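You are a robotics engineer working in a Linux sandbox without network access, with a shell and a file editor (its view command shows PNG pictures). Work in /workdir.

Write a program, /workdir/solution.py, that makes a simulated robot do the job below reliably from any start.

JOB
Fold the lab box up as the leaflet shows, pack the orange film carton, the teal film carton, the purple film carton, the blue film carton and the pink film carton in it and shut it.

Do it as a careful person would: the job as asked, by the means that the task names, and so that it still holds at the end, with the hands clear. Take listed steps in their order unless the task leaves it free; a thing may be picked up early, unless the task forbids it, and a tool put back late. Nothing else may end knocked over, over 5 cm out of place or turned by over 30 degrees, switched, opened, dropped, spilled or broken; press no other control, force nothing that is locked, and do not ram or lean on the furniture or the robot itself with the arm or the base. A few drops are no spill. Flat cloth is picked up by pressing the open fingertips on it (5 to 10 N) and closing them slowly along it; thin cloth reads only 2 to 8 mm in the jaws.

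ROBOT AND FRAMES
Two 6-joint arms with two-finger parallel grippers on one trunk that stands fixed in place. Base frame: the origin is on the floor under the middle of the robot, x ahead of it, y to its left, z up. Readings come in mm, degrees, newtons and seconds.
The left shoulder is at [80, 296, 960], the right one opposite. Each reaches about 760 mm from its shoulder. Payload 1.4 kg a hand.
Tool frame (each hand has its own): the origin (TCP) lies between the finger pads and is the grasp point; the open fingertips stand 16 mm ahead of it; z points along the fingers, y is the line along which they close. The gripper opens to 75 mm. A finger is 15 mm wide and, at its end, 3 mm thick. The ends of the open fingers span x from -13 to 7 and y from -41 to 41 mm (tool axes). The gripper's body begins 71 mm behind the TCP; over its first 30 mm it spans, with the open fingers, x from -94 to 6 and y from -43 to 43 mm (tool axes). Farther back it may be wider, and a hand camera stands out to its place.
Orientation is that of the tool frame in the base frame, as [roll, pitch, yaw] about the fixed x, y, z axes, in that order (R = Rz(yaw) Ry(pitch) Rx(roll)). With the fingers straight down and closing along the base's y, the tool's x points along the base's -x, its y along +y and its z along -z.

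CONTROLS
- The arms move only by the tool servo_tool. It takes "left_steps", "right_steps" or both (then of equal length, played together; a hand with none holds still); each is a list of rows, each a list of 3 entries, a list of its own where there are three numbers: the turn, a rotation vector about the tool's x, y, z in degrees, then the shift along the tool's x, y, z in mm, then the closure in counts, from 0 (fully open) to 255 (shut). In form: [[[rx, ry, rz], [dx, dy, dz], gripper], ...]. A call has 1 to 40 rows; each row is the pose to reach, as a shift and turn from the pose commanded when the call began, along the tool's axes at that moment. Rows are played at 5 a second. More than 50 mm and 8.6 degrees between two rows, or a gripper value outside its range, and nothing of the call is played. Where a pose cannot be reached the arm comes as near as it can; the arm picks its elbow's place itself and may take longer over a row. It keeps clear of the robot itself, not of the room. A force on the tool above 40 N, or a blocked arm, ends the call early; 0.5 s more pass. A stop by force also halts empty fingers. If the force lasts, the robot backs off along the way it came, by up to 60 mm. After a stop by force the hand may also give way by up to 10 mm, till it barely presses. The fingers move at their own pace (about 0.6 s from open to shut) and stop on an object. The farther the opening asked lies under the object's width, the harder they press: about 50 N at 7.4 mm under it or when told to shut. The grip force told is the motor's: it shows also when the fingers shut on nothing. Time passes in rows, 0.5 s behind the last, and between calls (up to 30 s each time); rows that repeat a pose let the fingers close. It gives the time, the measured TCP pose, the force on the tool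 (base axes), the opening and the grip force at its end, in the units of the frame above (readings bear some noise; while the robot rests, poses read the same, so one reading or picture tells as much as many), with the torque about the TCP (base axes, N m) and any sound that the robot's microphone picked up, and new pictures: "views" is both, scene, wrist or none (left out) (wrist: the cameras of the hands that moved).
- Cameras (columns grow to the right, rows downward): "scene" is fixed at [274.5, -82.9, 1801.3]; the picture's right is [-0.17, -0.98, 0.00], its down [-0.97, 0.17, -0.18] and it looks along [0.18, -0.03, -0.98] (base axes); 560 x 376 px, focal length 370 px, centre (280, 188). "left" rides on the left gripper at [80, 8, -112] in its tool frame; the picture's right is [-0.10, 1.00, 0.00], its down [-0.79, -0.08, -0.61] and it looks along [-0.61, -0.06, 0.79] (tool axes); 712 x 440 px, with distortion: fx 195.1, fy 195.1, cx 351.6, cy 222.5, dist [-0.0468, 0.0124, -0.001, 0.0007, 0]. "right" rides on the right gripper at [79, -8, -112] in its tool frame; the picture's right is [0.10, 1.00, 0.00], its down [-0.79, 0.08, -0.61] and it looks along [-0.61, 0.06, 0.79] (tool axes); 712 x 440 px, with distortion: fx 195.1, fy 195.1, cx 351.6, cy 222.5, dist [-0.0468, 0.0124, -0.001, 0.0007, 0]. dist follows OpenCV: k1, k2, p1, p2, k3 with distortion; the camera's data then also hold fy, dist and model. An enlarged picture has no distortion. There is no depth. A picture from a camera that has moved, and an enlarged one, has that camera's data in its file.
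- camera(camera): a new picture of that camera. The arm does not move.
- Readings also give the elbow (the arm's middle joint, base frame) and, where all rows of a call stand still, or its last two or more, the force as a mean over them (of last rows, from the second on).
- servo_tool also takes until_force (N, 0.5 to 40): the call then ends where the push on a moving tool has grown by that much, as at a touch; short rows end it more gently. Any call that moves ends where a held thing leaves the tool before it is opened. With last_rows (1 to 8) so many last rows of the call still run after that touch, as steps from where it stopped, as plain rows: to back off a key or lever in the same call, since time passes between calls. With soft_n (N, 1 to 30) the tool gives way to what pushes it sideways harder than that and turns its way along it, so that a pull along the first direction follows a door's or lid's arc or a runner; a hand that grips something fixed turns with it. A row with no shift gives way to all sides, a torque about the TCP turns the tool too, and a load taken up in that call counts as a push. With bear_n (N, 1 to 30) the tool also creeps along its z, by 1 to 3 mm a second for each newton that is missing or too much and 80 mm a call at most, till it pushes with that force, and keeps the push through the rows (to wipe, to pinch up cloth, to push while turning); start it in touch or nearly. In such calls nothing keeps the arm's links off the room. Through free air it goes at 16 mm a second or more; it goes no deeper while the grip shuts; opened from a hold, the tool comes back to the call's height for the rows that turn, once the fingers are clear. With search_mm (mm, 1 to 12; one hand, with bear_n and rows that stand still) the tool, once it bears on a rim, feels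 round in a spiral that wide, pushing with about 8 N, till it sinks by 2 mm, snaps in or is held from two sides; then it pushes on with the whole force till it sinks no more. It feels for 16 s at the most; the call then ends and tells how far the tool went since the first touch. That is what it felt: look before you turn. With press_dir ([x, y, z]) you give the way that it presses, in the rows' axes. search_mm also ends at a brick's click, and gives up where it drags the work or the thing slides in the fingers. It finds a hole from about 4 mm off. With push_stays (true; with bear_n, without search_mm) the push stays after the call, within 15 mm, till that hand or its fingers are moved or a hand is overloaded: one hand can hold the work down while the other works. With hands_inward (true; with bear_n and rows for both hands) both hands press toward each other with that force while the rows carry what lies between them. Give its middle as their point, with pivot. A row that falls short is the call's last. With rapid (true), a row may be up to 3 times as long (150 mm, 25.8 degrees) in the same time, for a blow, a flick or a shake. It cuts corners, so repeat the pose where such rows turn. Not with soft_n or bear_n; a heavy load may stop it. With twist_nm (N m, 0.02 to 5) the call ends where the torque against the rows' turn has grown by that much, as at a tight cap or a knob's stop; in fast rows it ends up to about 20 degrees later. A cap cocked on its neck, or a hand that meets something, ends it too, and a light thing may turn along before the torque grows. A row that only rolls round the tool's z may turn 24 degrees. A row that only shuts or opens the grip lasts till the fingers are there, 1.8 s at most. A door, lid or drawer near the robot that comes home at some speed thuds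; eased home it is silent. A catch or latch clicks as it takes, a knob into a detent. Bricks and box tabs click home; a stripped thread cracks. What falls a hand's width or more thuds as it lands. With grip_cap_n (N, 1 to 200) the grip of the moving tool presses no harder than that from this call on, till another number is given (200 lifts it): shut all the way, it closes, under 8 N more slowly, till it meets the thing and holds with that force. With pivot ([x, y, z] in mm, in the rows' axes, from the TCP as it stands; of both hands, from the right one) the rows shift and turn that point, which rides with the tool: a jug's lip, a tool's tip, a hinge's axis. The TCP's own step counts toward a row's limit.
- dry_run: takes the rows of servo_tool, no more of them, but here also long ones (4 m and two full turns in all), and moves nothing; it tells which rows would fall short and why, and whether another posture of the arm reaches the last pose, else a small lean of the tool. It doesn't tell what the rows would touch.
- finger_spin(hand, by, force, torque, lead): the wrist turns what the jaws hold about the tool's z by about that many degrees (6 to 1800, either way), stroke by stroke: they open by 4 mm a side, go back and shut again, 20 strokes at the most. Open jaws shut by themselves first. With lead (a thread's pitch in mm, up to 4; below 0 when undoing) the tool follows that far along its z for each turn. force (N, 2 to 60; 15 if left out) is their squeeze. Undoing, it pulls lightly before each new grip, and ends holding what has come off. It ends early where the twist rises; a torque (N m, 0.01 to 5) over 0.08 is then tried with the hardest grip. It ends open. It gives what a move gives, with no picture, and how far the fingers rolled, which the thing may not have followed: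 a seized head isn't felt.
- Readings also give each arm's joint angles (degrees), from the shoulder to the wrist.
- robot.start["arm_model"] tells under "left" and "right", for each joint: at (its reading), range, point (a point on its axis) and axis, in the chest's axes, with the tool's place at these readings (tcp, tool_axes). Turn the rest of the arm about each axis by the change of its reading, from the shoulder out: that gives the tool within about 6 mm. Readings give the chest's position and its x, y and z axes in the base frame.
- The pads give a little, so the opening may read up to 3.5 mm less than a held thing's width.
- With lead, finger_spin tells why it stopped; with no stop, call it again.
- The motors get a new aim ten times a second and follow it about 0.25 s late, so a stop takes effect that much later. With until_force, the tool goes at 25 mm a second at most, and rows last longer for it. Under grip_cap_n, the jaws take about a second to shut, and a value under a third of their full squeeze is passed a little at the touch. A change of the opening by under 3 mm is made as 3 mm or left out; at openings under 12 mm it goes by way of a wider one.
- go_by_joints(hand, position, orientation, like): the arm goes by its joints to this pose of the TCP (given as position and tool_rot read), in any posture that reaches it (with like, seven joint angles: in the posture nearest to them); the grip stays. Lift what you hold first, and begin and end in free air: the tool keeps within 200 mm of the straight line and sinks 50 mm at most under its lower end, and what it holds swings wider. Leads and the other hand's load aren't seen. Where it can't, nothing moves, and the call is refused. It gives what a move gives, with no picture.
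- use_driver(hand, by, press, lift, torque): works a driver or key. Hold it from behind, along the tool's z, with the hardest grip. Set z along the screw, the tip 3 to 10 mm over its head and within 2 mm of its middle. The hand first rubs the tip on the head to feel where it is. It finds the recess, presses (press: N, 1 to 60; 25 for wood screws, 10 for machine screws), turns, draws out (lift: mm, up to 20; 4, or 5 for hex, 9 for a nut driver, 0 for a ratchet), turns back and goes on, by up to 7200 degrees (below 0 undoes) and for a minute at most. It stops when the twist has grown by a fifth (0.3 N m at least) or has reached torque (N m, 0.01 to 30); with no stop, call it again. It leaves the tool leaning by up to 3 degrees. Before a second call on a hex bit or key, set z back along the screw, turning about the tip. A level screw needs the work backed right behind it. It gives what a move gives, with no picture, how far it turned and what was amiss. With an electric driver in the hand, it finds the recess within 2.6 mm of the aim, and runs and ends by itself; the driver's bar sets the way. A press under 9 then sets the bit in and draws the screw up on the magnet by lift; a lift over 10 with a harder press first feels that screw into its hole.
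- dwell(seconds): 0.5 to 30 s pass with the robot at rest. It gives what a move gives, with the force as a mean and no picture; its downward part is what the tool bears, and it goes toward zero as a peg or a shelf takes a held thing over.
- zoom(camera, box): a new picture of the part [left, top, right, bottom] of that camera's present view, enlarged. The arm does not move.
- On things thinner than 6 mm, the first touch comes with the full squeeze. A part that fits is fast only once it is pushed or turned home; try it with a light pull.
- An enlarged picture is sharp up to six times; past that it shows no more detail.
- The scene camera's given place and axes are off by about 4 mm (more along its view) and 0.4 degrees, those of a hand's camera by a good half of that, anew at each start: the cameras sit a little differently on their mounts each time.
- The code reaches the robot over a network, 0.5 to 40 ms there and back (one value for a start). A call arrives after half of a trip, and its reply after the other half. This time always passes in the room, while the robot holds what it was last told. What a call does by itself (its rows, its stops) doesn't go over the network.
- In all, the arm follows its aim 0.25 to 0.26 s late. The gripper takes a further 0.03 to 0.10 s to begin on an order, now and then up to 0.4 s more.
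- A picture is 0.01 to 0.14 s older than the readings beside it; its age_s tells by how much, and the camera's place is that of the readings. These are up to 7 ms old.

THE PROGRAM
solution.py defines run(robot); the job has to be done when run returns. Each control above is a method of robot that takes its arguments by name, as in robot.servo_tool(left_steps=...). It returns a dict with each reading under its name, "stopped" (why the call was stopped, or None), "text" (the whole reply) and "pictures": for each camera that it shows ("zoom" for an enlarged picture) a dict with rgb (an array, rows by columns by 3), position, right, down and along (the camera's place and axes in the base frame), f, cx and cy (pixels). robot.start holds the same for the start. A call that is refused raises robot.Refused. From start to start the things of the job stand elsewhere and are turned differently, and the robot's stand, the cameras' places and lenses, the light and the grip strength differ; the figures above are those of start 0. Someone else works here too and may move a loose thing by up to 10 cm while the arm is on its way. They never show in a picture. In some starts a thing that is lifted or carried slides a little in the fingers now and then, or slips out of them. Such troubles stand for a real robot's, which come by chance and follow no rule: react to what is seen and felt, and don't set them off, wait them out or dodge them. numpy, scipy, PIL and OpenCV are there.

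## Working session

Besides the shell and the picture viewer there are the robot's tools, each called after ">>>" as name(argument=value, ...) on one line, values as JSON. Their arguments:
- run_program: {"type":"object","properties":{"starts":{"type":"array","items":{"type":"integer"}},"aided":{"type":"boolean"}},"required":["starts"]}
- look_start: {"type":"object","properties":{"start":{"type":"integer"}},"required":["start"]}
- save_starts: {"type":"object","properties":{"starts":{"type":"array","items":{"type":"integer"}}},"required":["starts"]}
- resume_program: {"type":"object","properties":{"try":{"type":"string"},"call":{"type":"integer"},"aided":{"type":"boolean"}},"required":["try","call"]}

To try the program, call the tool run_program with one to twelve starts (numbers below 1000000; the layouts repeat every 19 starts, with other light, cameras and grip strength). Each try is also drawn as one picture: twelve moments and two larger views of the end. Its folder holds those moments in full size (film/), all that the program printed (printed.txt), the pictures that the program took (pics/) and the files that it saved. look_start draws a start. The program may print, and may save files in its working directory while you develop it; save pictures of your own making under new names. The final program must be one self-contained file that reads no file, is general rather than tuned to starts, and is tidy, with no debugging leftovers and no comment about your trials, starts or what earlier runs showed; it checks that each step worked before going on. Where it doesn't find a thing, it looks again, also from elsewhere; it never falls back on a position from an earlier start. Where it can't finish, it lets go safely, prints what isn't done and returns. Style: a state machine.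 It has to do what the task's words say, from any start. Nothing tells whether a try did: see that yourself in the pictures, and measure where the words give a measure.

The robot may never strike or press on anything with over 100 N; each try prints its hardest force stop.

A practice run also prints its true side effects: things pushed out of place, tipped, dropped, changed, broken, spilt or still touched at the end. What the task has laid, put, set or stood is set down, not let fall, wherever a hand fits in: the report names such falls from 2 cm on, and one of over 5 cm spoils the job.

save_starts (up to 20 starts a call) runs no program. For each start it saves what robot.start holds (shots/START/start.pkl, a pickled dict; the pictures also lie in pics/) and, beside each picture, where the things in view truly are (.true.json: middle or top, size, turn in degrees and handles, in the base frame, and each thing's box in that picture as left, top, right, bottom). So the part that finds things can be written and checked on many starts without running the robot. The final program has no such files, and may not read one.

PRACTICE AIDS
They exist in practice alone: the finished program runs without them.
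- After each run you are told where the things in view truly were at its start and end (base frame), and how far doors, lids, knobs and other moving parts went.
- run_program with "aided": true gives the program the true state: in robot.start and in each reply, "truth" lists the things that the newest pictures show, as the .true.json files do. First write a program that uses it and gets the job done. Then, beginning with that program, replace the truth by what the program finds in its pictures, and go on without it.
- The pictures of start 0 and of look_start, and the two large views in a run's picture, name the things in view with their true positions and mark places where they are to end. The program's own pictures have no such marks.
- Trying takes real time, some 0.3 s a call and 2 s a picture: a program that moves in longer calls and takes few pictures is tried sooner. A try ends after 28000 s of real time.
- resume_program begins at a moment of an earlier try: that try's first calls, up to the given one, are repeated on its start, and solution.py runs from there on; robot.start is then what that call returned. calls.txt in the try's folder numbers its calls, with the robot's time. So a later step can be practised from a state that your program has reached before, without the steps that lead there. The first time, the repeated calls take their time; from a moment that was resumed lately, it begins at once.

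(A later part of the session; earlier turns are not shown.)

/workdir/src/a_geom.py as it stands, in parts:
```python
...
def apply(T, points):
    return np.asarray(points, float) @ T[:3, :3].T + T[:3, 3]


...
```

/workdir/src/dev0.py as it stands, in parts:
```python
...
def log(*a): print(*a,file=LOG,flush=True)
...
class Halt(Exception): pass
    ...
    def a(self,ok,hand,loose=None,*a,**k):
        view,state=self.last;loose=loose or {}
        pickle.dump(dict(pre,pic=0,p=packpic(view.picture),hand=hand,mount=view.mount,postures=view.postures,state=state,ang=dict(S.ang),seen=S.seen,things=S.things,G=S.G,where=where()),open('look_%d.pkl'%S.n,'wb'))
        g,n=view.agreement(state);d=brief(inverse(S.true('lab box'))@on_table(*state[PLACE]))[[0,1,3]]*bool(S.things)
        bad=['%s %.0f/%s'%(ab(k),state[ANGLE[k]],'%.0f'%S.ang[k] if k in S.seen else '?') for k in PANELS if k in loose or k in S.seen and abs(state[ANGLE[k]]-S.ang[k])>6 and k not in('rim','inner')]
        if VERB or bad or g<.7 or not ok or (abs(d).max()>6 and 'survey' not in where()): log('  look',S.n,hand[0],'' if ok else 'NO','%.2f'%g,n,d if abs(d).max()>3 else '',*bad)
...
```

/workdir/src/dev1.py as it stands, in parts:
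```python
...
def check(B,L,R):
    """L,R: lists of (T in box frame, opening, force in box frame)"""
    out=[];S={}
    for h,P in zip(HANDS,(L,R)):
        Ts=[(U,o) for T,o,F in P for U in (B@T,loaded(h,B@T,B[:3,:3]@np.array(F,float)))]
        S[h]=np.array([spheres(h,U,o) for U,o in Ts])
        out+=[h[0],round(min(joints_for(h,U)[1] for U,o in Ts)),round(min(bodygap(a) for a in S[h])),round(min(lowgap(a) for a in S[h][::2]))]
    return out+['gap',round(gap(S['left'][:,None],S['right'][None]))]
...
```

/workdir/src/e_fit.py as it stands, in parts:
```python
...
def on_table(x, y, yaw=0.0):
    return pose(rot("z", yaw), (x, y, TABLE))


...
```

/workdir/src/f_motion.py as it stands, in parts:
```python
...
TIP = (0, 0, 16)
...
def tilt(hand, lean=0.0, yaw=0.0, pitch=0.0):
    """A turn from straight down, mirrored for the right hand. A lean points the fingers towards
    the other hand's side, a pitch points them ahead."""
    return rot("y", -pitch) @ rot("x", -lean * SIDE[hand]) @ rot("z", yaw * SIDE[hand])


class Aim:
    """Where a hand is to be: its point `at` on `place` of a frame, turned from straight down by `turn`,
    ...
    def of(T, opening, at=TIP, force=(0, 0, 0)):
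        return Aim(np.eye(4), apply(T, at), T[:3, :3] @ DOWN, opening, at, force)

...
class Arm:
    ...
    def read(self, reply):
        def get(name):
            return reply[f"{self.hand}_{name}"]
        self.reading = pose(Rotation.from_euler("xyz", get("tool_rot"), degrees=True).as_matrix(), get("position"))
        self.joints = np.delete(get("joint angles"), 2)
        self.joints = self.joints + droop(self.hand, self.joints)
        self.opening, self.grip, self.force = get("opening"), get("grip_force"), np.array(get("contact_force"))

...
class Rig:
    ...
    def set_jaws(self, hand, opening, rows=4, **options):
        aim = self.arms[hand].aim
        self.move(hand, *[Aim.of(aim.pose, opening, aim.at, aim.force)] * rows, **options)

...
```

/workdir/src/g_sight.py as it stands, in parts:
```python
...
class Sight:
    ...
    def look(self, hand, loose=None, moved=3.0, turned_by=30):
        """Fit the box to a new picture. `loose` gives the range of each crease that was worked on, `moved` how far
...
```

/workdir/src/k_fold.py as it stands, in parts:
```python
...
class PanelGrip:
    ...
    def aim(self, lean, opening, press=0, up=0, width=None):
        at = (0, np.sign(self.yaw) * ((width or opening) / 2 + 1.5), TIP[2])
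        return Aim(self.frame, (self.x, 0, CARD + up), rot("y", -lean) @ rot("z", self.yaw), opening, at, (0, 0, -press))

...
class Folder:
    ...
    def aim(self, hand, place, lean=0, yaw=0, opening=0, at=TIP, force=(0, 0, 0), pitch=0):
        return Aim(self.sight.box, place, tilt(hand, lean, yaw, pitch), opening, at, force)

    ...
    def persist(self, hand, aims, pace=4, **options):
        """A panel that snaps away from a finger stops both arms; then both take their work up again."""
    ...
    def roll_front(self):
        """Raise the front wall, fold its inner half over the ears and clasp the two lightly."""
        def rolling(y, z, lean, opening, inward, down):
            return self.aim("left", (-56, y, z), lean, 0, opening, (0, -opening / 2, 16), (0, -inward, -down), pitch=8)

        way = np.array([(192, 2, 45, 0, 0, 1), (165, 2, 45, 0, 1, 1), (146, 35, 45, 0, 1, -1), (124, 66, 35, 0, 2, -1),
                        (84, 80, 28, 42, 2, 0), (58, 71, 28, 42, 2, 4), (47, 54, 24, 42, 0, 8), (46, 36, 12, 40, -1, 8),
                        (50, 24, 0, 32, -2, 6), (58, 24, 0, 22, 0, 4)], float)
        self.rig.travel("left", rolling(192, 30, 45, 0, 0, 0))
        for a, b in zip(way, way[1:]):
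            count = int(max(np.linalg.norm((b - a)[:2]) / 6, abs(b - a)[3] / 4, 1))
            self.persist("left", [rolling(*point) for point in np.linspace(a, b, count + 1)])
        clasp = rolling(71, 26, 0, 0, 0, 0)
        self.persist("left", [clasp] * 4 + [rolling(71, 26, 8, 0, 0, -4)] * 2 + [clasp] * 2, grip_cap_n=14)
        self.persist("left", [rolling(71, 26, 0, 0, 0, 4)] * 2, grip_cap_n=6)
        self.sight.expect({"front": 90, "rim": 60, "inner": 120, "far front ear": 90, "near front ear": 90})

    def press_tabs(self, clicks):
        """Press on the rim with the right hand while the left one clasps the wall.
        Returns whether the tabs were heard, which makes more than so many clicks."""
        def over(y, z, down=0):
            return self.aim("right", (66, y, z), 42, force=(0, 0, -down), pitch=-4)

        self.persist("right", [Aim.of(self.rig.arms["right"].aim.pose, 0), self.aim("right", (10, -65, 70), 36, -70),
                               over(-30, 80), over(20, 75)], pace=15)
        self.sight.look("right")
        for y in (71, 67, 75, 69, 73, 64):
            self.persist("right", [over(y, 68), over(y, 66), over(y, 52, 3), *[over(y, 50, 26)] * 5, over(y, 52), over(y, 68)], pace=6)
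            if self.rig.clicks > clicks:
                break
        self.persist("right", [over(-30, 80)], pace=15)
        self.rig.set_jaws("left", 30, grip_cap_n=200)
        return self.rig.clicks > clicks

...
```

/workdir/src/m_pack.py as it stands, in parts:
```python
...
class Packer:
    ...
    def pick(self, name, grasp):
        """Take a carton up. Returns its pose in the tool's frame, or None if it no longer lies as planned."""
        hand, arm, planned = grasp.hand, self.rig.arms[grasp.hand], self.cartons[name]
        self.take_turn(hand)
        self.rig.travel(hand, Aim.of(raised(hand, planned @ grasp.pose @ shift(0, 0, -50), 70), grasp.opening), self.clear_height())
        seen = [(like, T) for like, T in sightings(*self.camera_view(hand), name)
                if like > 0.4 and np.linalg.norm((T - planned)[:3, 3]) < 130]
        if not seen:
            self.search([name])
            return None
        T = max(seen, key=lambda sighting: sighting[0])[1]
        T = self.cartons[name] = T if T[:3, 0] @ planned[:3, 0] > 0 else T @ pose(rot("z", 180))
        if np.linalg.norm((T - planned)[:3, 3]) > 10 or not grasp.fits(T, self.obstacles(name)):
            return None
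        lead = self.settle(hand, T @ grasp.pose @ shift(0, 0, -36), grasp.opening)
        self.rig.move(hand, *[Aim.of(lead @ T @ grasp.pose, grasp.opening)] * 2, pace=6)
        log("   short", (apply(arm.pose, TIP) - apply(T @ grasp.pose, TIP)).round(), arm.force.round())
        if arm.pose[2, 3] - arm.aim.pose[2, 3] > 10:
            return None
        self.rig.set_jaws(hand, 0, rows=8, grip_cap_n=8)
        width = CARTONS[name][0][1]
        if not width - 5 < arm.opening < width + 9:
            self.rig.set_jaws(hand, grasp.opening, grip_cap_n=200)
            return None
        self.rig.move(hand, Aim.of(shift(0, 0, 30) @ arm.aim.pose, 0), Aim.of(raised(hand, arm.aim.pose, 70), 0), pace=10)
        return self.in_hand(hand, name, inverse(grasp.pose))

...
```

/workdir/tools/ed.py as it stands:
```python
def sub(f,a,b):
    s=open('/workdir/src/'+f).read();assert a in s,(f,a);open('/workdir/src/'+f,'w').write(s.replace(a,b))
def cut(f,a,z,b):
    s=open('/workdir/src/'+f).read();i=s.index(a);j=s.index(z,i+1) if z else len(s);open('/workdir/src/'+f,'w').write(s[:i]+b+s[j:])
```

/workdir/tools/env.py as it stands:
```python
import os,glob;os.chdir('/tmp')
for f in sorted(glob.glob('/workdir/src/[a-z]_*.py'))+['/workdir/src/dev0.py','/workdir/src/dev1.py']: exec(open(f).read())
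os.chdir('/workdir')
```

```bash
cd /workdir && cat > /tmp/e.py <<'E'
import sys;sys.path.insert(0,'tools')
from ed import *
f='k_fold.py'
sub(f,'''        self.persist("left", [rolling(71, 26, 0, 0, 0, 4)] * 2, grip_cap_n=6)\n''','')
cut(f,'        def over(y, z, down=0):','        self.rig.set_jaws("left", 30','''        def over(y, z, lean=56, down=0):
            return self.aim("right", (52, y, z), lean, 8, 0, (-8, -3.5, 16), (0, 0, -down), pitch=-3)

        self.persist("right", [Aim.of(self.rig.arms["right"].aim.pose, 0), self.aim("right", (10, -65, 70), 36, -70),
                               over(-30, 95, 45), over(20, 95)], pace=15)
        self.sight.look("right")
        for y, lean in ((84, 58), (80, 62), (86, 66), (77, 62)):
            self.persist("right", [over(y, 80), over(y, 62), over(y, 53, down=2), *[over(y, 53, lean, 24)] * 5], pace=6)
            clasp = self.rig.arms["left"].aim.pose
            self.persist("left", [Aim.of(clasp, 11)] * 6, grip_cap_n=200)
            self.persist("right", [over(y, 53, lean + 3, 24)] * 3 + [over(y, 53), over(y, 85)], pace=6)
            if self.rig.clicks > clicks:
                break
            self.persist("left", [Aim.of(clasp, 0)] * 6, grip_cap_n=14)
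        self.persist("right", [over(-30, 100, 45)], pace=15)
''')
E
python3 /tmp/e.py && ./mk 'FROM="082_start5@380";STOP="raise_back_wall"'
```

```text
(no output)
```

>>> resume_program(try="082_start5", call=380, aided=true)

```text
start 5: the program ran to its end; ended at 1563 s after 294 calls; force stops 0; side effects: lab box lid is still touched; picture: runs/094_start5/film.png
truly, at the start (base frame, mm): lab box middle [328.0, 95.0, 741.0], turned 176.0 degrees; orange film carton middle [562.0, 38.0, 754.0], turned 94.0 degrees; lab box inside top [328.0, 93.0, 743.0], turned 176.0 degrees; teal film carton middle [519.0, -58.0, 754.0], turned 64.0 degrees; purple film carton middle [525.0, 155.0, 754.0], turned 114.0 degrees; blue film carton middle [514.0, -151.0, 758.0], turned -91.0 degrees; pink film carton middle [354.0, -290.0, 758.0], turned -5.0 degrees; lab box front wall middle [336.0, 196.0, 741.0], turned to -0.0 degrees (shut 90.0, open 0.0); lab box wall top middle [338.0, 223.0, 741.0], turned to -0.0 degrees (shut 90.0, open 0.0); lab box inner wall middle [340.0, 250.0, 741.0], turned to 0.0 degrees (shut 90.0, open 0.0); lab box left front ear middle [441.0, 190.0, 741.0], turned to -0.0 degrees (shut 90.0, open 0.0); lab box left side middle [434.0, 87.0, 741.0], turned to -0.0 degrees (shut 90.0, open 0.0); lab box right front ear middle [230.0, 205.0, 741.0], turned to -0.0 degrees (shut 90.0, open 0.0); lab box right side middle [223.0, 103.0, 741.0], turned to -0.0 degrees (shut 90.0, open 0.0); lab box lid flap middle [307.0, -191.0, 741.0], turned to 0.0 degrees (shut 90.0, open 0.0); lab box lid middle [314.0, -101.0, 741.0], turned to 0.0 degrees (shut 90.0, open 0.0)
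truly, at the end (base frame, mm): lab box middle [333.0, 107.0, 742.0], turned -179.0 degrees; orange film carton middle [459.0, 291.0, 754.0], turned -89.0 degrees; lab box inside top [333.0, 105.0, 743.0], turned -179.0 degrees; teal film carton middle [422.0, -317.0, 754.0], turned 45.0 degrees; purple film carton middle [541.0, 154.0, 754.0], turned -89.0 degrees; blue film carton middle [497.0, -311.0, 758.0], turned 92.0 degrees; pink film carton middle [556.0, -285.0, 758.0], turned -88.0 degrees; lab box back wall middle [335.0, 6.0, 741.0], turned to -0.0 degrees (shut 90.0, open 0.0); lab box lid middle [337.0, -89.0, 741.0], turned to 0.0 degrees (shut 90.0, open 0.0); lab box right back ear middle [280.0, 33.0, 766.0], turned to 91.0 degrees (shut 90.0, open 0.0); lab box left back ear middle [390.0, 35.0, 766.0], turned to 91.0 degrees (shut 90.0, open 0.0); lab box left lid wing middle [413.0, -91.0, 760.0], turned to 95.2 degrees (shut 90.0, open 0.0); lab box right lid wing middle [261.0, -94.0, 760.0], turned to 93.5 degrees (shut 90.0, open 0.0); lab box lid flap middle [339.0, -169.0, 759.0], turned to 65.2 degrees (shut 90.0, open 0.0); lab box right side middle [251.0, 105.0, 766.0], turned to 88.9 degrees (shut 90.0, open 0.0); lab box left side middle [415.0, 109.0, 766.0], turned to 88.9 degrees (shut 90.0, open 0.0)
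truly, parts that move: lab box front wall turns from 90 (shut) to 0 (open) degrees: -0 at the start, -0.1 to 90.5 on the way, 89.5 at the end; lab box wall top turns from 90 (shut) to 0 (open) degrees: -0 at the start, -0.4 to 83 on the way, 79.5 at the end; lab box inner wall turns from 90 (shut) to 0 (open) degrees: 0 at the start, 0 to 124.1 on the way, 99.5 at the end; lab box left front ear turns from 90 (shut) to 0 (open) degrees: -0 at the start, -0 to 97 on the way, 89.6 at the end; lab box left side turns from 90 (shut) to 0 (open) degrees: -0 at the start, -0 to 89.2 on the way, 88.9 at the end; lab box right front ear turns from 90 (shut) to 0 (open) degrees: -0 at the start, -0 to 91.4 on the way, 89.6 at the end; lab box right side turns from 90 (shut) to 0 (open) degrees: -0 at the start, -0 to 88.9 on the way, 88.9 at the end; lab box lid flap turns from 90 (shut) to 0 (open) degrees: 0 at the start, 0 to 111.1 on the way, 65.2 at the end
```

```bash
cd /workdir && ./lg
```

```text
== runs/094_start5
# roll_front_wall 381 t=834
  look 398 l  1.00 152  inner 11/11
  look 412 l  1.00 156  inner 22/23
  TEXT 423 stopped in row 1 (left hand): the held thing left the tool; CPM go>roll_front_wall>roll_front>persist
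  TIGHT 426 {'gap': -2} go>roll_front_wall>press_tabs>persist
  TIGHT 428 {'gap': -10} go>roll_front_wall>press_tabs>persist
  TIGHT 429 {'gap': -5} go>roll_front_wall>press_tabs>persist
  TIGHT 430 {'gap': -14} go>roll_front_wall>press_tabs>persist
  TIGHT 431 {'gap': -2} go>roll_front_wall>press_tabs>persist
  TIGHT 432 {'gap': -2} go>roll_front_wall>press_tabs>persist
  TEXT 433 heard: click, click go>roll_front_wall>press_tabs>persist
  TIGHT 434 {'gap': -9} go>roll_front_wall>press_tabs>persist
  TIGHT 435 {'gap': -4} go>roll_front_wall>press_tabs>persist
# square_back_ears 439 t=972
  look 451 r  1.00 122  FBE 82/82 NBE 84/84
 ear FBE 133
  look 459 r  1.00 121  FS 90/? FBE 93/91
 ear NBE 142
  look 467 r  1.00 122  NS 91/89 NBE 91/91
# crease_lid 467 t=1051
  at [389  42   1]
  at [362  98   0]
  look 499 r  0.97 192  flap 11/13
  TEXT 507 stopped in row 11 (right hand): the held thing left the tool; CPM go>crease_lid>lift>stroke
  look 511 r  0.97 185  flap 22/23
  look 525 r  0.97 186  flap 34/35
  look 538 r  0.98 225  NW 4/7
  look 552 r  0.99 208  NW 18/18
  look 566 r  0.98 207  NW 32/31
 lay flap 112
  look 581 r  0.99 103  flap 55/56
 lay flap 121
  look 589 r  0.99 104  flap 66/65
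 lay NW 152
  look 597 r  1.00 128  NW 94/94
  at [359  98   2]
  at [329 101   1]
  look 630 r  0.99 145  FW 11/12
  look 644 r  0.95 147  FW 26/26
  look 658 r  1.00 138  FW 38/37
 lay FW 150
  look 673 r  0.98 133  FW 98/95
# raise_back_wall 673 t=1563
END 674 t=1563 front 90 rim 80 inner 100 FFE 90 FS 89 NFE 90 NS 89 flap 65 NW 94 FBE 91 NBE 91 FW 95
```

```bash
cd /workdir && cat > /tmp/s.py <<'E'
import sys;sys.path.insert(0,'tools')
exec(open('tools/env.py').read())
res=[]
for xr,yr,pr in product((52,58),(8,0,-8),(-3,-8,-13)):
    L=[(Aim(np.eye(4),(-56,72,24),tilt('left',0,0,8),12).pose,12,(0,0,0))]
    R=[(Aim(np.eye(4),(xr,y,z),tilt('right',lr,yr,pr),0,(-8,-3.5,16)).pose,0,(0,0,-f)) for y,z,f,lr in((86,53,26,58),(86,53,26,69),(86,76,0,58),(20,90,0,58))]
    o=[check(on_table(x,40),L,R) for x in(358,392)]
    print(xr,yr,pr,[min(a[i] for a in o) for i in(5,6,9)])
E
python3 /tmp/s.py; ./mk 'FROM="094_start5@673";STOP="shut"'
```

```text
52 8 -3 [34, 99, 9]
52 8 -8 [32, 109, 15]
52 8 -13 [30, 118, 18]
52 0 -3 [34, 98, 5]
52 0 -8 [32, 107, 10]
52 0 -13 [30, 114, 16]
52 -8 -3 [34, 98, 2]
52 -8 -8 [32, 107, 6]
52 -8 -13 [31, 113, 11]
58 8 -3 [34, 105, 14]
58 8 -8 [32, 115, 20]
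58 8 -13 [30, 123, 22]
58 0 -3 [34, 104, 10]
58 0 -8 [32, 113, 15]
58 0 -13 [30, 120, 21]
58 -8 -3 [34, 104, 6]
58 -8 -8 [32, 113, 11]
58 -8 -13 [30, 119, 17]
```

>>> resume_program(try="094_start5", call=673, aided=true)

```text
start 5: the program ran to its end; ended at 1816 s after 150 calls; force stops 0; side effects: none; picture: runs/095_start5/film.png
truly, at the start (base frame, mm): lab box middle [328.0, 95.0, 741.0], turned 176.0 degrees; orange film carton middle [562.0, 38.0, 754.0], turned 94.0 degrees; lab box inside top [328.0, 93.0, 743.0], turned 176.0 degrees; teal film carton middle [519.0, -58.0, 754.0], turned 64.0 degrees; purple film carton middle [525.0, 155.0, 754.0], turned 114.0 degrees; blue film carton middle [514.0, -151.0, 758.0], turned -91.0 degrees; pink film carton middle [354.0, -290.0, 758.0], turned -5.0 degrees; lab box front wall middle [336.0, 196.0, 741.0], turned to -0.0 degrees (shut 90.0, open 0.0); lab box wall top middle [338.0, 223.0, 741.0], turned to -0.0 degrees (shut 90.0, open 0.0); lab box inner wall middle [340.0, 250.0, 741.0], turned to 0.0 degrees (shut 90.0, open 0.0); lab box left front ear middle [441.0, 190.0, 741.0], turned to -0.0 degrees (shut 90.0, open 0.0); lab box left side middle [434.0, 87.0, 741.0], turned to -0.0 degrees (shut 90.0, open 0.0); lab box right front ear middle [230.0, 205.0, 741.0], turned to -0.0 degrees (shut 90.0, open 0.0); lab box right side middle [223.0, 103.0, 741.0], turned to -0.0 degrees (shut 90.0, open 0.0); lab box lid flap middle [307.0, -191.0, 741.0], turned to 0.0 degrees (shut 90.0, open 0.0); lab box lid middle [314.0, -101.0, 741.0], turned to 0.0 degrees (shut 90.0, open 0.0)
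truly, at the end (base frame, mm): lab box middle [356.0, 30.0, 741.0], turned -179.0 degrees; orange film carton middle [314.0, -5.0, 757.0], turned -89.0 degrees; lab box inside top [356.0, 28.0, 743.0], turned -179.0 degrees; teal film carton middle [402.0, -5.0, 757.0], turned 91.0 degrees; purple film carton middle [360.0, -3.0, 757.0], turned -89.0 degrees; blue film carton middle [397.0, 66.0, 761.0], turned -178.0 degrees; pink film carton middle [321.0, 59.0, 761.0], turned 2.0 degrees; lab box wall top middle [354.0, 103.0, 789.0], turned to 92.7 degrees (shut 90.0, open 0.0); lab box inner wall middle [354.0, 100.0, 766.0], turned to 86.5 degrees (shut 90.0, open 0.0); lab box right side middle [274.0, 28.0, 766.0], turned to 89.7 degrees (shut 90.0, open 0.0); lab box front wall middle [354.0, 107.0, 766.0], turned to 89.4 degrees (shut 90.0, open 0.0); lab box right back ear middle [302.0, -44.0, 766.0], turned to 89.9 degrees (shut 90.0, open 0.0); lab box left side middle [437.0, 31.0, 766.0], turned to 89.7 degrees (shut 90.0, open 0.0); lab box back wall middle [357.0, -66.0, 756.0], turned to 37.1 degrees (shut 90.0, open 0.0); lab box left back ear middle [412.0, -45.0, 766.0], turned to 85.3 degrees (shut 90.0, open 0.0); lab box right lid wing middle [282.0, -136.0, 829.0], turned to 90.2 degrees (shut 90.0, open 0.0)
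truly, parts that move: lab box front wall turns from 90 (shut) to 0 (open) degrees: -0 at the start, -0.1 to 90.5 on the way, 89.4 at the end; lab box wall top turns from 90 (shut) to 0 (open) degrees: -0 at the start, -0.4 to 94 on the way, 92.7 at the end; lab box inner wall turns from 90 (shut) to 0 (open) degrees: 0 at the start, 0 to 124.1 on the way, 86.5 at the end; lab box left front ear turns from 90 (shut) to 0 (open) degrees: -0 at the start, -0 to 97 on the way, 89.6 at the end; lab box left side turns from 90 (shut) to 0 (open) degrees: -0 at the start, -0 to 89.7 on the way, 89.7 at the end; lab box right front ear turns from 90 (shut) to 0 (open) degrees: -0 at the start, -0 to 91.4 on the way, 89.6 at the end; lab box right side turns from 90 (shut) to 0 (open) degrees: -0 at the start, -0 to 89.7 on the way, 89.7 at the end; lab box lid flap turns from 90 (shut) to 0 (open) degrees: 0 at the start, 0 to 111.1 on the way, 65.2 at the end
```

```bash
cd /workdir && ./lg
```

```text
== runs/095_start5
# raise_back_wall 674 t=1564
  at [328 102   0]
  at [348  24   0]
  look 715 l  0.96 196  back 50/? lid -18/?
# pack 715 t=1652
 pick 715 orange l cost 0 [460 284 740 -90]
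   short [ 0. -0.  0.] [ 0. -0.  1.]
  held 725 [0. 0. 0.] [0. 0. 0.] [ 1 -1 -2 -1] 0
  -> True 27.8 5.4
  held 729 [-1.  0.  0.] [0. 0. 0.] [ 1 -2 -3 -1] 1
  put 735 True [305  -7 743 -90] [-2  1  0  0]
 pick 735 teal r cost 15 [ 412 -316  740   45]
   short [ 3. -0.  1.] [-4. -0.  2.]
  held 747 [2.8 0.  0. ] [0. 0. 0.] [-3 -2  0  0] 1
  -> True 27.4 11.3
  held 751 [2.5 0.  0. ] [0. 0. 0.] [-2 -1 -1  0] 1
  put 757 True [391  -7 743  90] [-3 -3  0  0]
 pick 757 purple l cost 0 [532 152 740 -90]
   short [2. 1. 4.] [0. 0. 3.]
  held 767 [0.6 0.  0. ] [0. 0. 0.] [ 2 -1 -5  0] 0
  -> True 27.8 5.2
  TIGHT 768 {'joint': 0} go>pack>pack>travel
  look 770 l  1.00 95  FBE 93/85
  held 771 [0. 0. 0.] [0. 0. 0.] [ 0 -1 -6  0] 1
  put 778 True [349  -7 743 -90] [-1  3  0  0]
 pick 778 blue r cost 36 [ 484 -316  740  -90]
   short [1. 1. 2.] [-0. -1.  2.]
  held 790 [-2.3  0.   0. ] [0. 0. 0.] [ 2 -1 -3  1] 1
  -> True 35.9 11.4
  look 793 r  0.88 103  FBE 93/85
  held 794 [0.1 0.  0. ] [0. 0. 0.] [ 0 -3 -4  0] 0
  TIGHT 801 {'joint': 0} go>pack>pack>put
  put 802 True [384  60 743   0] [6 2 0 1]
 pick 802 pink r cost 0 [ 544 -292  740  -90]
   short [ 2. -2.  4.] [-0. -0.  1.]
  held 810 [0.1 0.  0. ] [0. 0. 0.] [ 2 -3 -5  0] 1
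  -> True 36.3 10.6
  look 813 r  1.00 131  FBE 93/85
  held 814 [0. 0. 0.] [0. 0. 0.] [ 3  0 -8  1] 0
  put 822 True [316  57 743   0] [-1 -1  0  1]
# shut 822 t=1815
END 823 t=1815 front 89 rim 93 inner 86 FFE 90 FS 90 NFE 90 NS 90 flap 65 NW 90 back 37 FBE 85 NBE 90 FW 95
```

```bash
cd /workdir && python3 - <<'E'
import sys;sys.path.insert(0,'tools')
from ed import *
sub('k_fold.py','(52, y, z), lean, 8, 0, (-8, -3.5, 16), (0, 0, -down), pitch=-3)','(55, y, z), lean, 8, 0, (-8, -3.5, 16), (0, 0, -down), pitch=-7)')
sub('m_pack.py','''        log("   short", (apply(arm.pose, TIP) - apply(T @ grasp.pose, TIP)).round(), arm.force.round())\n''','')
E
./mk 'FROM="095_start5@822";trace("bring_lid_over tuck_flap press_lid",["back","lid","flap","near wing","far wing"],hands="lr",cam="left")'
```

```text
(no output)
```

>>> resume_program(try="095_start5", call=822, aided=true)

```text
start 5: the program ran to its end; ended at 1897 s after 51 calls; force stops 0; side effects: none; picture: runs/096_start5/film.png
truly, at the start (base frame, mm): lab box middle [328.0, 95.0, 741.0], turned 176.0 degrees; orange film carton middle [562.0, 38.0, 754.0], turned 94.0 degrees; lab box inside top [328.0, 93.0, 743.0], turned 176.0 degrees; teal film carton middle [519.0, -58.0, 754.0], turned 64.0 degrees; purple film carton middle [525.0, 155.0, 754.0], turned 114.0 degrees; blue film carton middle [514.0, -151.0, 758.0], turned -91.0 degrees; pink film carton middle [354.0, -290.0, 758.0], turned -5.0 degrees; lab box front wall middle [336.0, 196.0, 741.0], turned to -0.0 degrees (shut 90.0, open 0.0); lab box wall top middle [338.0, 223.0, 741.0], turned to -0.0 degrees (shut 90.0, open 0.0); lab box inner wall middle [340.0, 250.0, 741.0], turned to 0.0 degrees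 (shut 90.0, open 0.0); lab box left front ear middle [441.0, 190.0, 741.0], turned to -0.0 degrees (shut 90.0, open 0.0); lab box left side middle [434.0, 87.0, 741.0], turned to -0.0 degrees (shut 90.0, open 0.0); lab box right front ear middle [230.0, 205.0, 741.0], turned to -0.0 degrees (shut 90.0, open 0.0); lab box right side middle [223.0, 103.0, 741.0], turned to -0.0 degrees (shut 90.0, open 0.0); lab box lid flap middle [307.0, -191.0, 741.0], turned to 0.0 degrees (shut 90.0, open 0.0); lab box lid middle [314.0, -101.0, 741.0], turned to 0.0 degrees (shut 90.0, open 0.0)
truly, at the end (base frame, mm): lab box middle [357.0, 28.0, 741.0], turned -179.0 degrees; lab box inside top [357.0, 26.0, 743.0], turned -179.0 degrees; yellow-dotted cap middle [315.0, 425.0, 746.0], turned 90.0 degrees; blue-dotted cap middle [410.0, 425.0, 746.0], turned 90.0 degrees; lab box wall top middle [356.0, 101.0, 789.0], turned to 92.6 degrees (shut 90.0, open 0.0); lab box front wall middle [356.0, 105.0, 766.0], turned to 89.4 degrees (shut 90.0, open 0.0); lab box right front ear middle [303.0, 101.0, 766.0], turned to 89.6 degrees (shut 90.0, open 0.0); green-taped lens middle [315.0, 515.0, 773.0], turned -105.0 degrees; lab box inner wall middle [356.0, 98.0, 766.0], turned to 86.6 degrees (shut 90.0, open 0.0); green-dotted cap middle [220.0, 485.0, 746.0], turned 90.0 degrees; white-taped lens middle [415.0, 515.0, 776.0], turned -95.0 degrees; lab box back wall middle [358.0, -50.0, 766.0], turned to 87.5 degrees (shut 90.0, open 0.0); lab box lid middle [357.0, 21.0, 786.0], turned to 95.1 degrees (shut 90.0, open 0.0); lab box right side middle [275.0, 27.0, 766.0], turned to 89.7 degrees (shut 90.0, open 0.0); lab box right lid wing middle [280.0, 22.0, 768.0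], turned to 90.2 degrees (shut 90.0, open 0.0); lab box left side middle [438.0, 29.0, 766.0], turned to 89.7 degrees (shut 90.0, open 0.0)
truly, parts that move: lab box front wall turns from 90 (shut) to 0 (open) degrees: -0 at the start, -0 to 89.4 on the way, 89.4 at the end; lab box wall top turns from 90 (shut) to 0 (open) degrees: -0 at the start, -0 to 94 on the way, 92.6 at the end; lab box inner wall turns from 90 (shut) to 0 (open) degrees: 0 at the start, 0 to 101.1 on the way, 86.6 at the end; lab box left front ear turns from 90 (shut) to 0 (open) degrees: -0 at the start, -0 to -0 on the way, -0 at the end; lab box left side turns from 90 (shut) to 0 (open) degrees: -0 at the start, -0 to 89.7 on the way, 89.7 at the end; lab box right front ear turns from 90 (shut) to 0 (open) degrees: -0 at the start, -0 to 89.6 on the way, 89.6 at the end; lab box right side turns from 90 (shut) to 0 (open) degrees: -0 at the start, -0 to 89.7 on the way, 89.7 at the end; lab box lid flap turns from 90 (shut) to 0 (open) degrees: 0 at the start, 0 to 106.2 on the way, 84.5 at the end
The box is folded, packed and shut.
```

```bash
cd /workdir && ./lg
```

```text
== runs/096_start5
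# shut 823 t=1816
  look 828 l  0.98 242  FBE 93/85
   830 [37, None, 65, 90, None] l [-1 65 61] [-5 66 60] o0 [0 0 1] r [ -28 -326  190] [ -28 -328  190] o40 [4 1 1] [349  26   0]
   832 [37, None, 65, 90, None] l [-1 65 49] [-4 69 47] o0 [-2 -2 13] r [ -28 -326  190] [ -28 -328  190] o40 [4 1 1] [349  26   0]
   836 [38, 0, 73, 90, 95] l [-1 65 49] [-4 68 47] o0 [-2 -1 13] r [   0 -175   55] [  -5 -178   55] o0 [ 2 -3 -1] [349  26   0]
   839 [90, 57, 66, 90, 95] l [-1 65 49] [-4 68 47] o0 [-1 -1 13] r [ -1 -29  81] [ -1 -23  84] o74 [-2 -2  5] [349  26   0]
   841 [90, 58, 66, 90, 95] l [ -1 112  75] [  1 111  76] o0 [ 0 -1 -3] r [ -1 -29  81] [ -1 -22  83] o74 [-3 -2  4] [349  26   0]
  look 844 l  0.96 141  lid 57/58 flap 74/66
   846 [90, 67, 66, 90, 95] l [ -1 122  85] [ -2 123  85] o0 [-1  0  2] r [  1 -24  76] [  0 -20  73] o74 [-4 -3  4] [349  26   0]
  look 847 l  1.00 134  lid 67/67 flap 69/66
   849 [90, 67, 66, 90, 95] l [ -1 122  85] [ -2 124  85] o0 [-1 -1  2] r [  0 -23  76] [  1 -21  75] o74 [ 4  2 -2] [349  26   0]
   851 [90, 66, 66, 90, 95] l [ -1 110 110] [  0 107 112] o50 [-5  0  1] r [  0 -23  76] [  0 -21  76] o74 [ 4  1 -1] [349  26   0]
   853 [88, 68, 106, 90, 95] l [-1 58 80] [-2 54 83] o50 [-5  6  1] r [  0 -23  76] [ -1 -23  76] o74 [3 0 0] [349  26   0]
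  look 854 l  0.99 129  lid 65/68 flap 70/106
   856 [86, 81, 106, None, 94] l [ 0 61 51] [-2 57 56] o50 [0 2 2] r [  0 -18  63] [ -1 -18  65] o74 [-3 -4  5] [350  24   0]
  look 857 l  0.91 102  lid 79/81 flap 78/106
   859 [86, 81, 92, 90, 94] l [  1 149  90] [  2 150  89] o50 [ 4 -1 -1] r [  0 -18  63] [ -1 -18  65] o74 [-3 -3  5] [350  24   0]
  look 860 l  1.00 135  lid 75/81 flap 87/92
   862 [88, 95, None, 90, 94] l [  1 149  90] [  1 150  90] o50 [ 4 -1  0] r [ -1 -16  52] [ -2 -18  47] o74 [-3 -2  6] [350  24   0]
   865 [88, 95, 84, 90, 94] l [  1 149  90] [  1 150  90] o50 [ 4 -2 -2] r [ -1 -16 132] [ -1 -15 130] o74 [ 1  0 -2] [350  24   0]
  look 870 l  1.00 168  lid 93/95
END 873 t=1897 front 89 rim 93 inner 87 FFE 90 FS 90 NFE 90 NS 90 flap 84 lid 95 NW 90 back 88 FBE 89 NBE 89 FW 94
```

```bash
cd /workdir && cat src/h_cartons.py; sed -n '/def sweep/,/^$/p;/def agreement/,/^$/p' src/e_fit.py; cat tools/ov.py
```

```text
# ---------------------------------------------------------------- finding the cartons

LONG, SHORT = (75.0, 28.0, 28.0), (58.0, 37.0, 37.0)
# name: size, hue, tolerance of the hue, least saturation
CARTONS = {"orange": (LONG, 17, 10, 0.5), "teal": (LONG, 180, 22, 0.3), "purple": (LONG, 272, 26, 0.28),
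           "blue": (SHORT, 222, 14, 0.42), "pink": (SHORT, 336, 22, 0.29)}
CUBE = np.array([(x, y, z) for x in (-0.5, 0.5) for y in (-0.5, 0.5) for z in (0, 1)])
COMPASS = np.array([rot("z", angle)[:2, 0] for angle in range(0, 360, 10)])


def colour_patches(picture, name):
    """For the largest patches of a carton's colour: the middle, and how far each reaches all round the compass."""
    _, hue, tolerance, saturation = CARTONS[name]
    hsv = cv2.cvtColor(cv2.GaussianBlur(picture.rgb, (0, 0), 0.8), cv2.COLOR_RGB2HSV)
    mask = (np.abs(wrap(hsv[..., 0] - hue)) < tolerance) & (hsv[..., 1] > saturation) & (hsv[..., 1] * hsv[..., 2] > 5)
    mask = cv2.morphologyEx(np.uint8(mask), cv2.MORPH_CLOSE, np.ones((3, 3)))
    contours = cv2.findContours(cv2.morphologyEx(mask, cv2.MORPH_OPEN, np.ones((3, 3))),
                                cv2.RETR_EXTERNAL, cv2.CHAIN_APPROX_NONE)[0]
    return [(contour[:, 0].mean(0), (contour[:, 0] @ COMPASS.T).max(0) + 0.8)
            for contour in sorted(contours, key=cv2.contourArea)[-3:] if cv2.contourArea(contour) > 50]


def overhang(picture, camera, name, T, reaches):
    """By how many pixels a carton at T would stand out beyond a patch."""
    corners = picture.project(apply(inverse(camera) @ T, CUBE * CARTONS[name][0]))
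    return (corners @ COMPASS.T).max(0) - reaches


def likeness(excess, reaches):
    """From 0 to 1. A carton may be partly hidden or in glare, but it cannot be smaller than its patch."""
    tolerance = 0.8 + 0.05 * reaches.mean()
    return np.exp(-(excess / tolerance) ** 2).mean() * np.exp(-(min(excess.min(), 0) / (3 * tolerance)) ** 2)


def fit_carton(picture, camera, name, reaches, placed, guesses):
    """The best likeness and pose among the poses placed(numbers), sought from each guess."""
    def misfit(numbers):
        excess = overhang(picture, camera, name, placed(numbers), reaches)
        return np.where(excess < 0, excess, np.sqrt(np.log1p(excess ** 2)))

    T = placed(min((least_squares(misfit, guess, max_nfev=25, ftol=1e-3) for guess in guesses), key=lambda fit: fit.cost).x)
    return likeness(overhang(picture, camera, name, T, reaches), reaches), T


def sightings(picture, camera, name, base=0.0):
    """Likeness and pose for each patch, taken as that carton lying `base` mm above the table."""
    found = []
    for middle, reaches in colour_patches(picture, name):
        ray = camera[:3, :3] @ picture.rays(middle)[0]
        distance = (TABLE + base + CARTONS[name][0][2] / 2 - camera[2, 3]) / min(ray[2], -0.01)
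        x, y, _ = camera[:3, 3] + distance * ray
        if distance < 650:
            found.append(fit_carton(picture, camera, name, reaches, lambda p: on_table(*p) @ shift(0, 0, base),
                                    [(x, y, yaw) for yaw in (-50, 10, 70)]))
    return found


def find_carton(views, name):
    """The pose on which several (picture, camera) agree best, or None."""
    found = [sighting for picture, camera in views for sighting in sightings(picture, camera, name)]
    support = [like + sum(other ** 2 for other, U in found if np.linalg.norm((T - U)[:3, 3]) < 12) for like, T in found]
    return found[np.argmax(support)][1] if max(support, default=0) > 0.9 else None
    def agreement(self, state):
        """The share of the box's outline that the picture bears out, and the number of samples on it."""
        chosen, outward = self.visible(state)
        outline = chosen[outward != 0], outward[outward != 0]
        if len(outline[0]) == 0:
            return 0.0, 0
        return (self.strength(state, outline, np.zeros(1), span=1.6) > 0.5).mean(), len(outline[0])

    def sweep(self, state, name, low, high):
        """The state with one crease at the angle that fits the picture best."""
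        panels = CARRIES[PANEL_NAMES.index(name)]
        trials = np.repeat([state], int((high - low) / (1 if name in ("back", "lid") else 2)) + 1, axis=0)
        trials[:, ANGLE[name]] = np.linspace(low, high, len(trials))
        return max(trials, key=lambda trial: self.score(trial, panels))
exec(open('/workdir/tools/env.py').read())
k=float(sys.argv[1]);ims=[]
for a in sys.argv[2:]:
    r,n=a.split(':')
    for i in n.split(','):
        v,d=load_look(glob.glob('runs/%s*/look_%s.pkl'%(r,i) if len(r)==3 else 'runs/%s_start%s/look_%s.pkl'%(*r.split('_'),i))[0]);im=overlay(v,d['state'],2)
        im=cv2.resize(im,None,fx=k/2,fy=k/2,interpolation=cv2.INTER_AREA);cv2.putText(im,r+':'+i,(3,14),0,.5,(255,255,0));ims.append(im)
c=1 if k>1.2 else 2 if k>.7 else 3
while len(ims)%c: ims.append(ims[0]*0)
cv2.imwrite('view/m.png',np.vstack([np.hstack(ims[i:i+c]) for i in range(0,len(ims),c)])[...,::-1])
```

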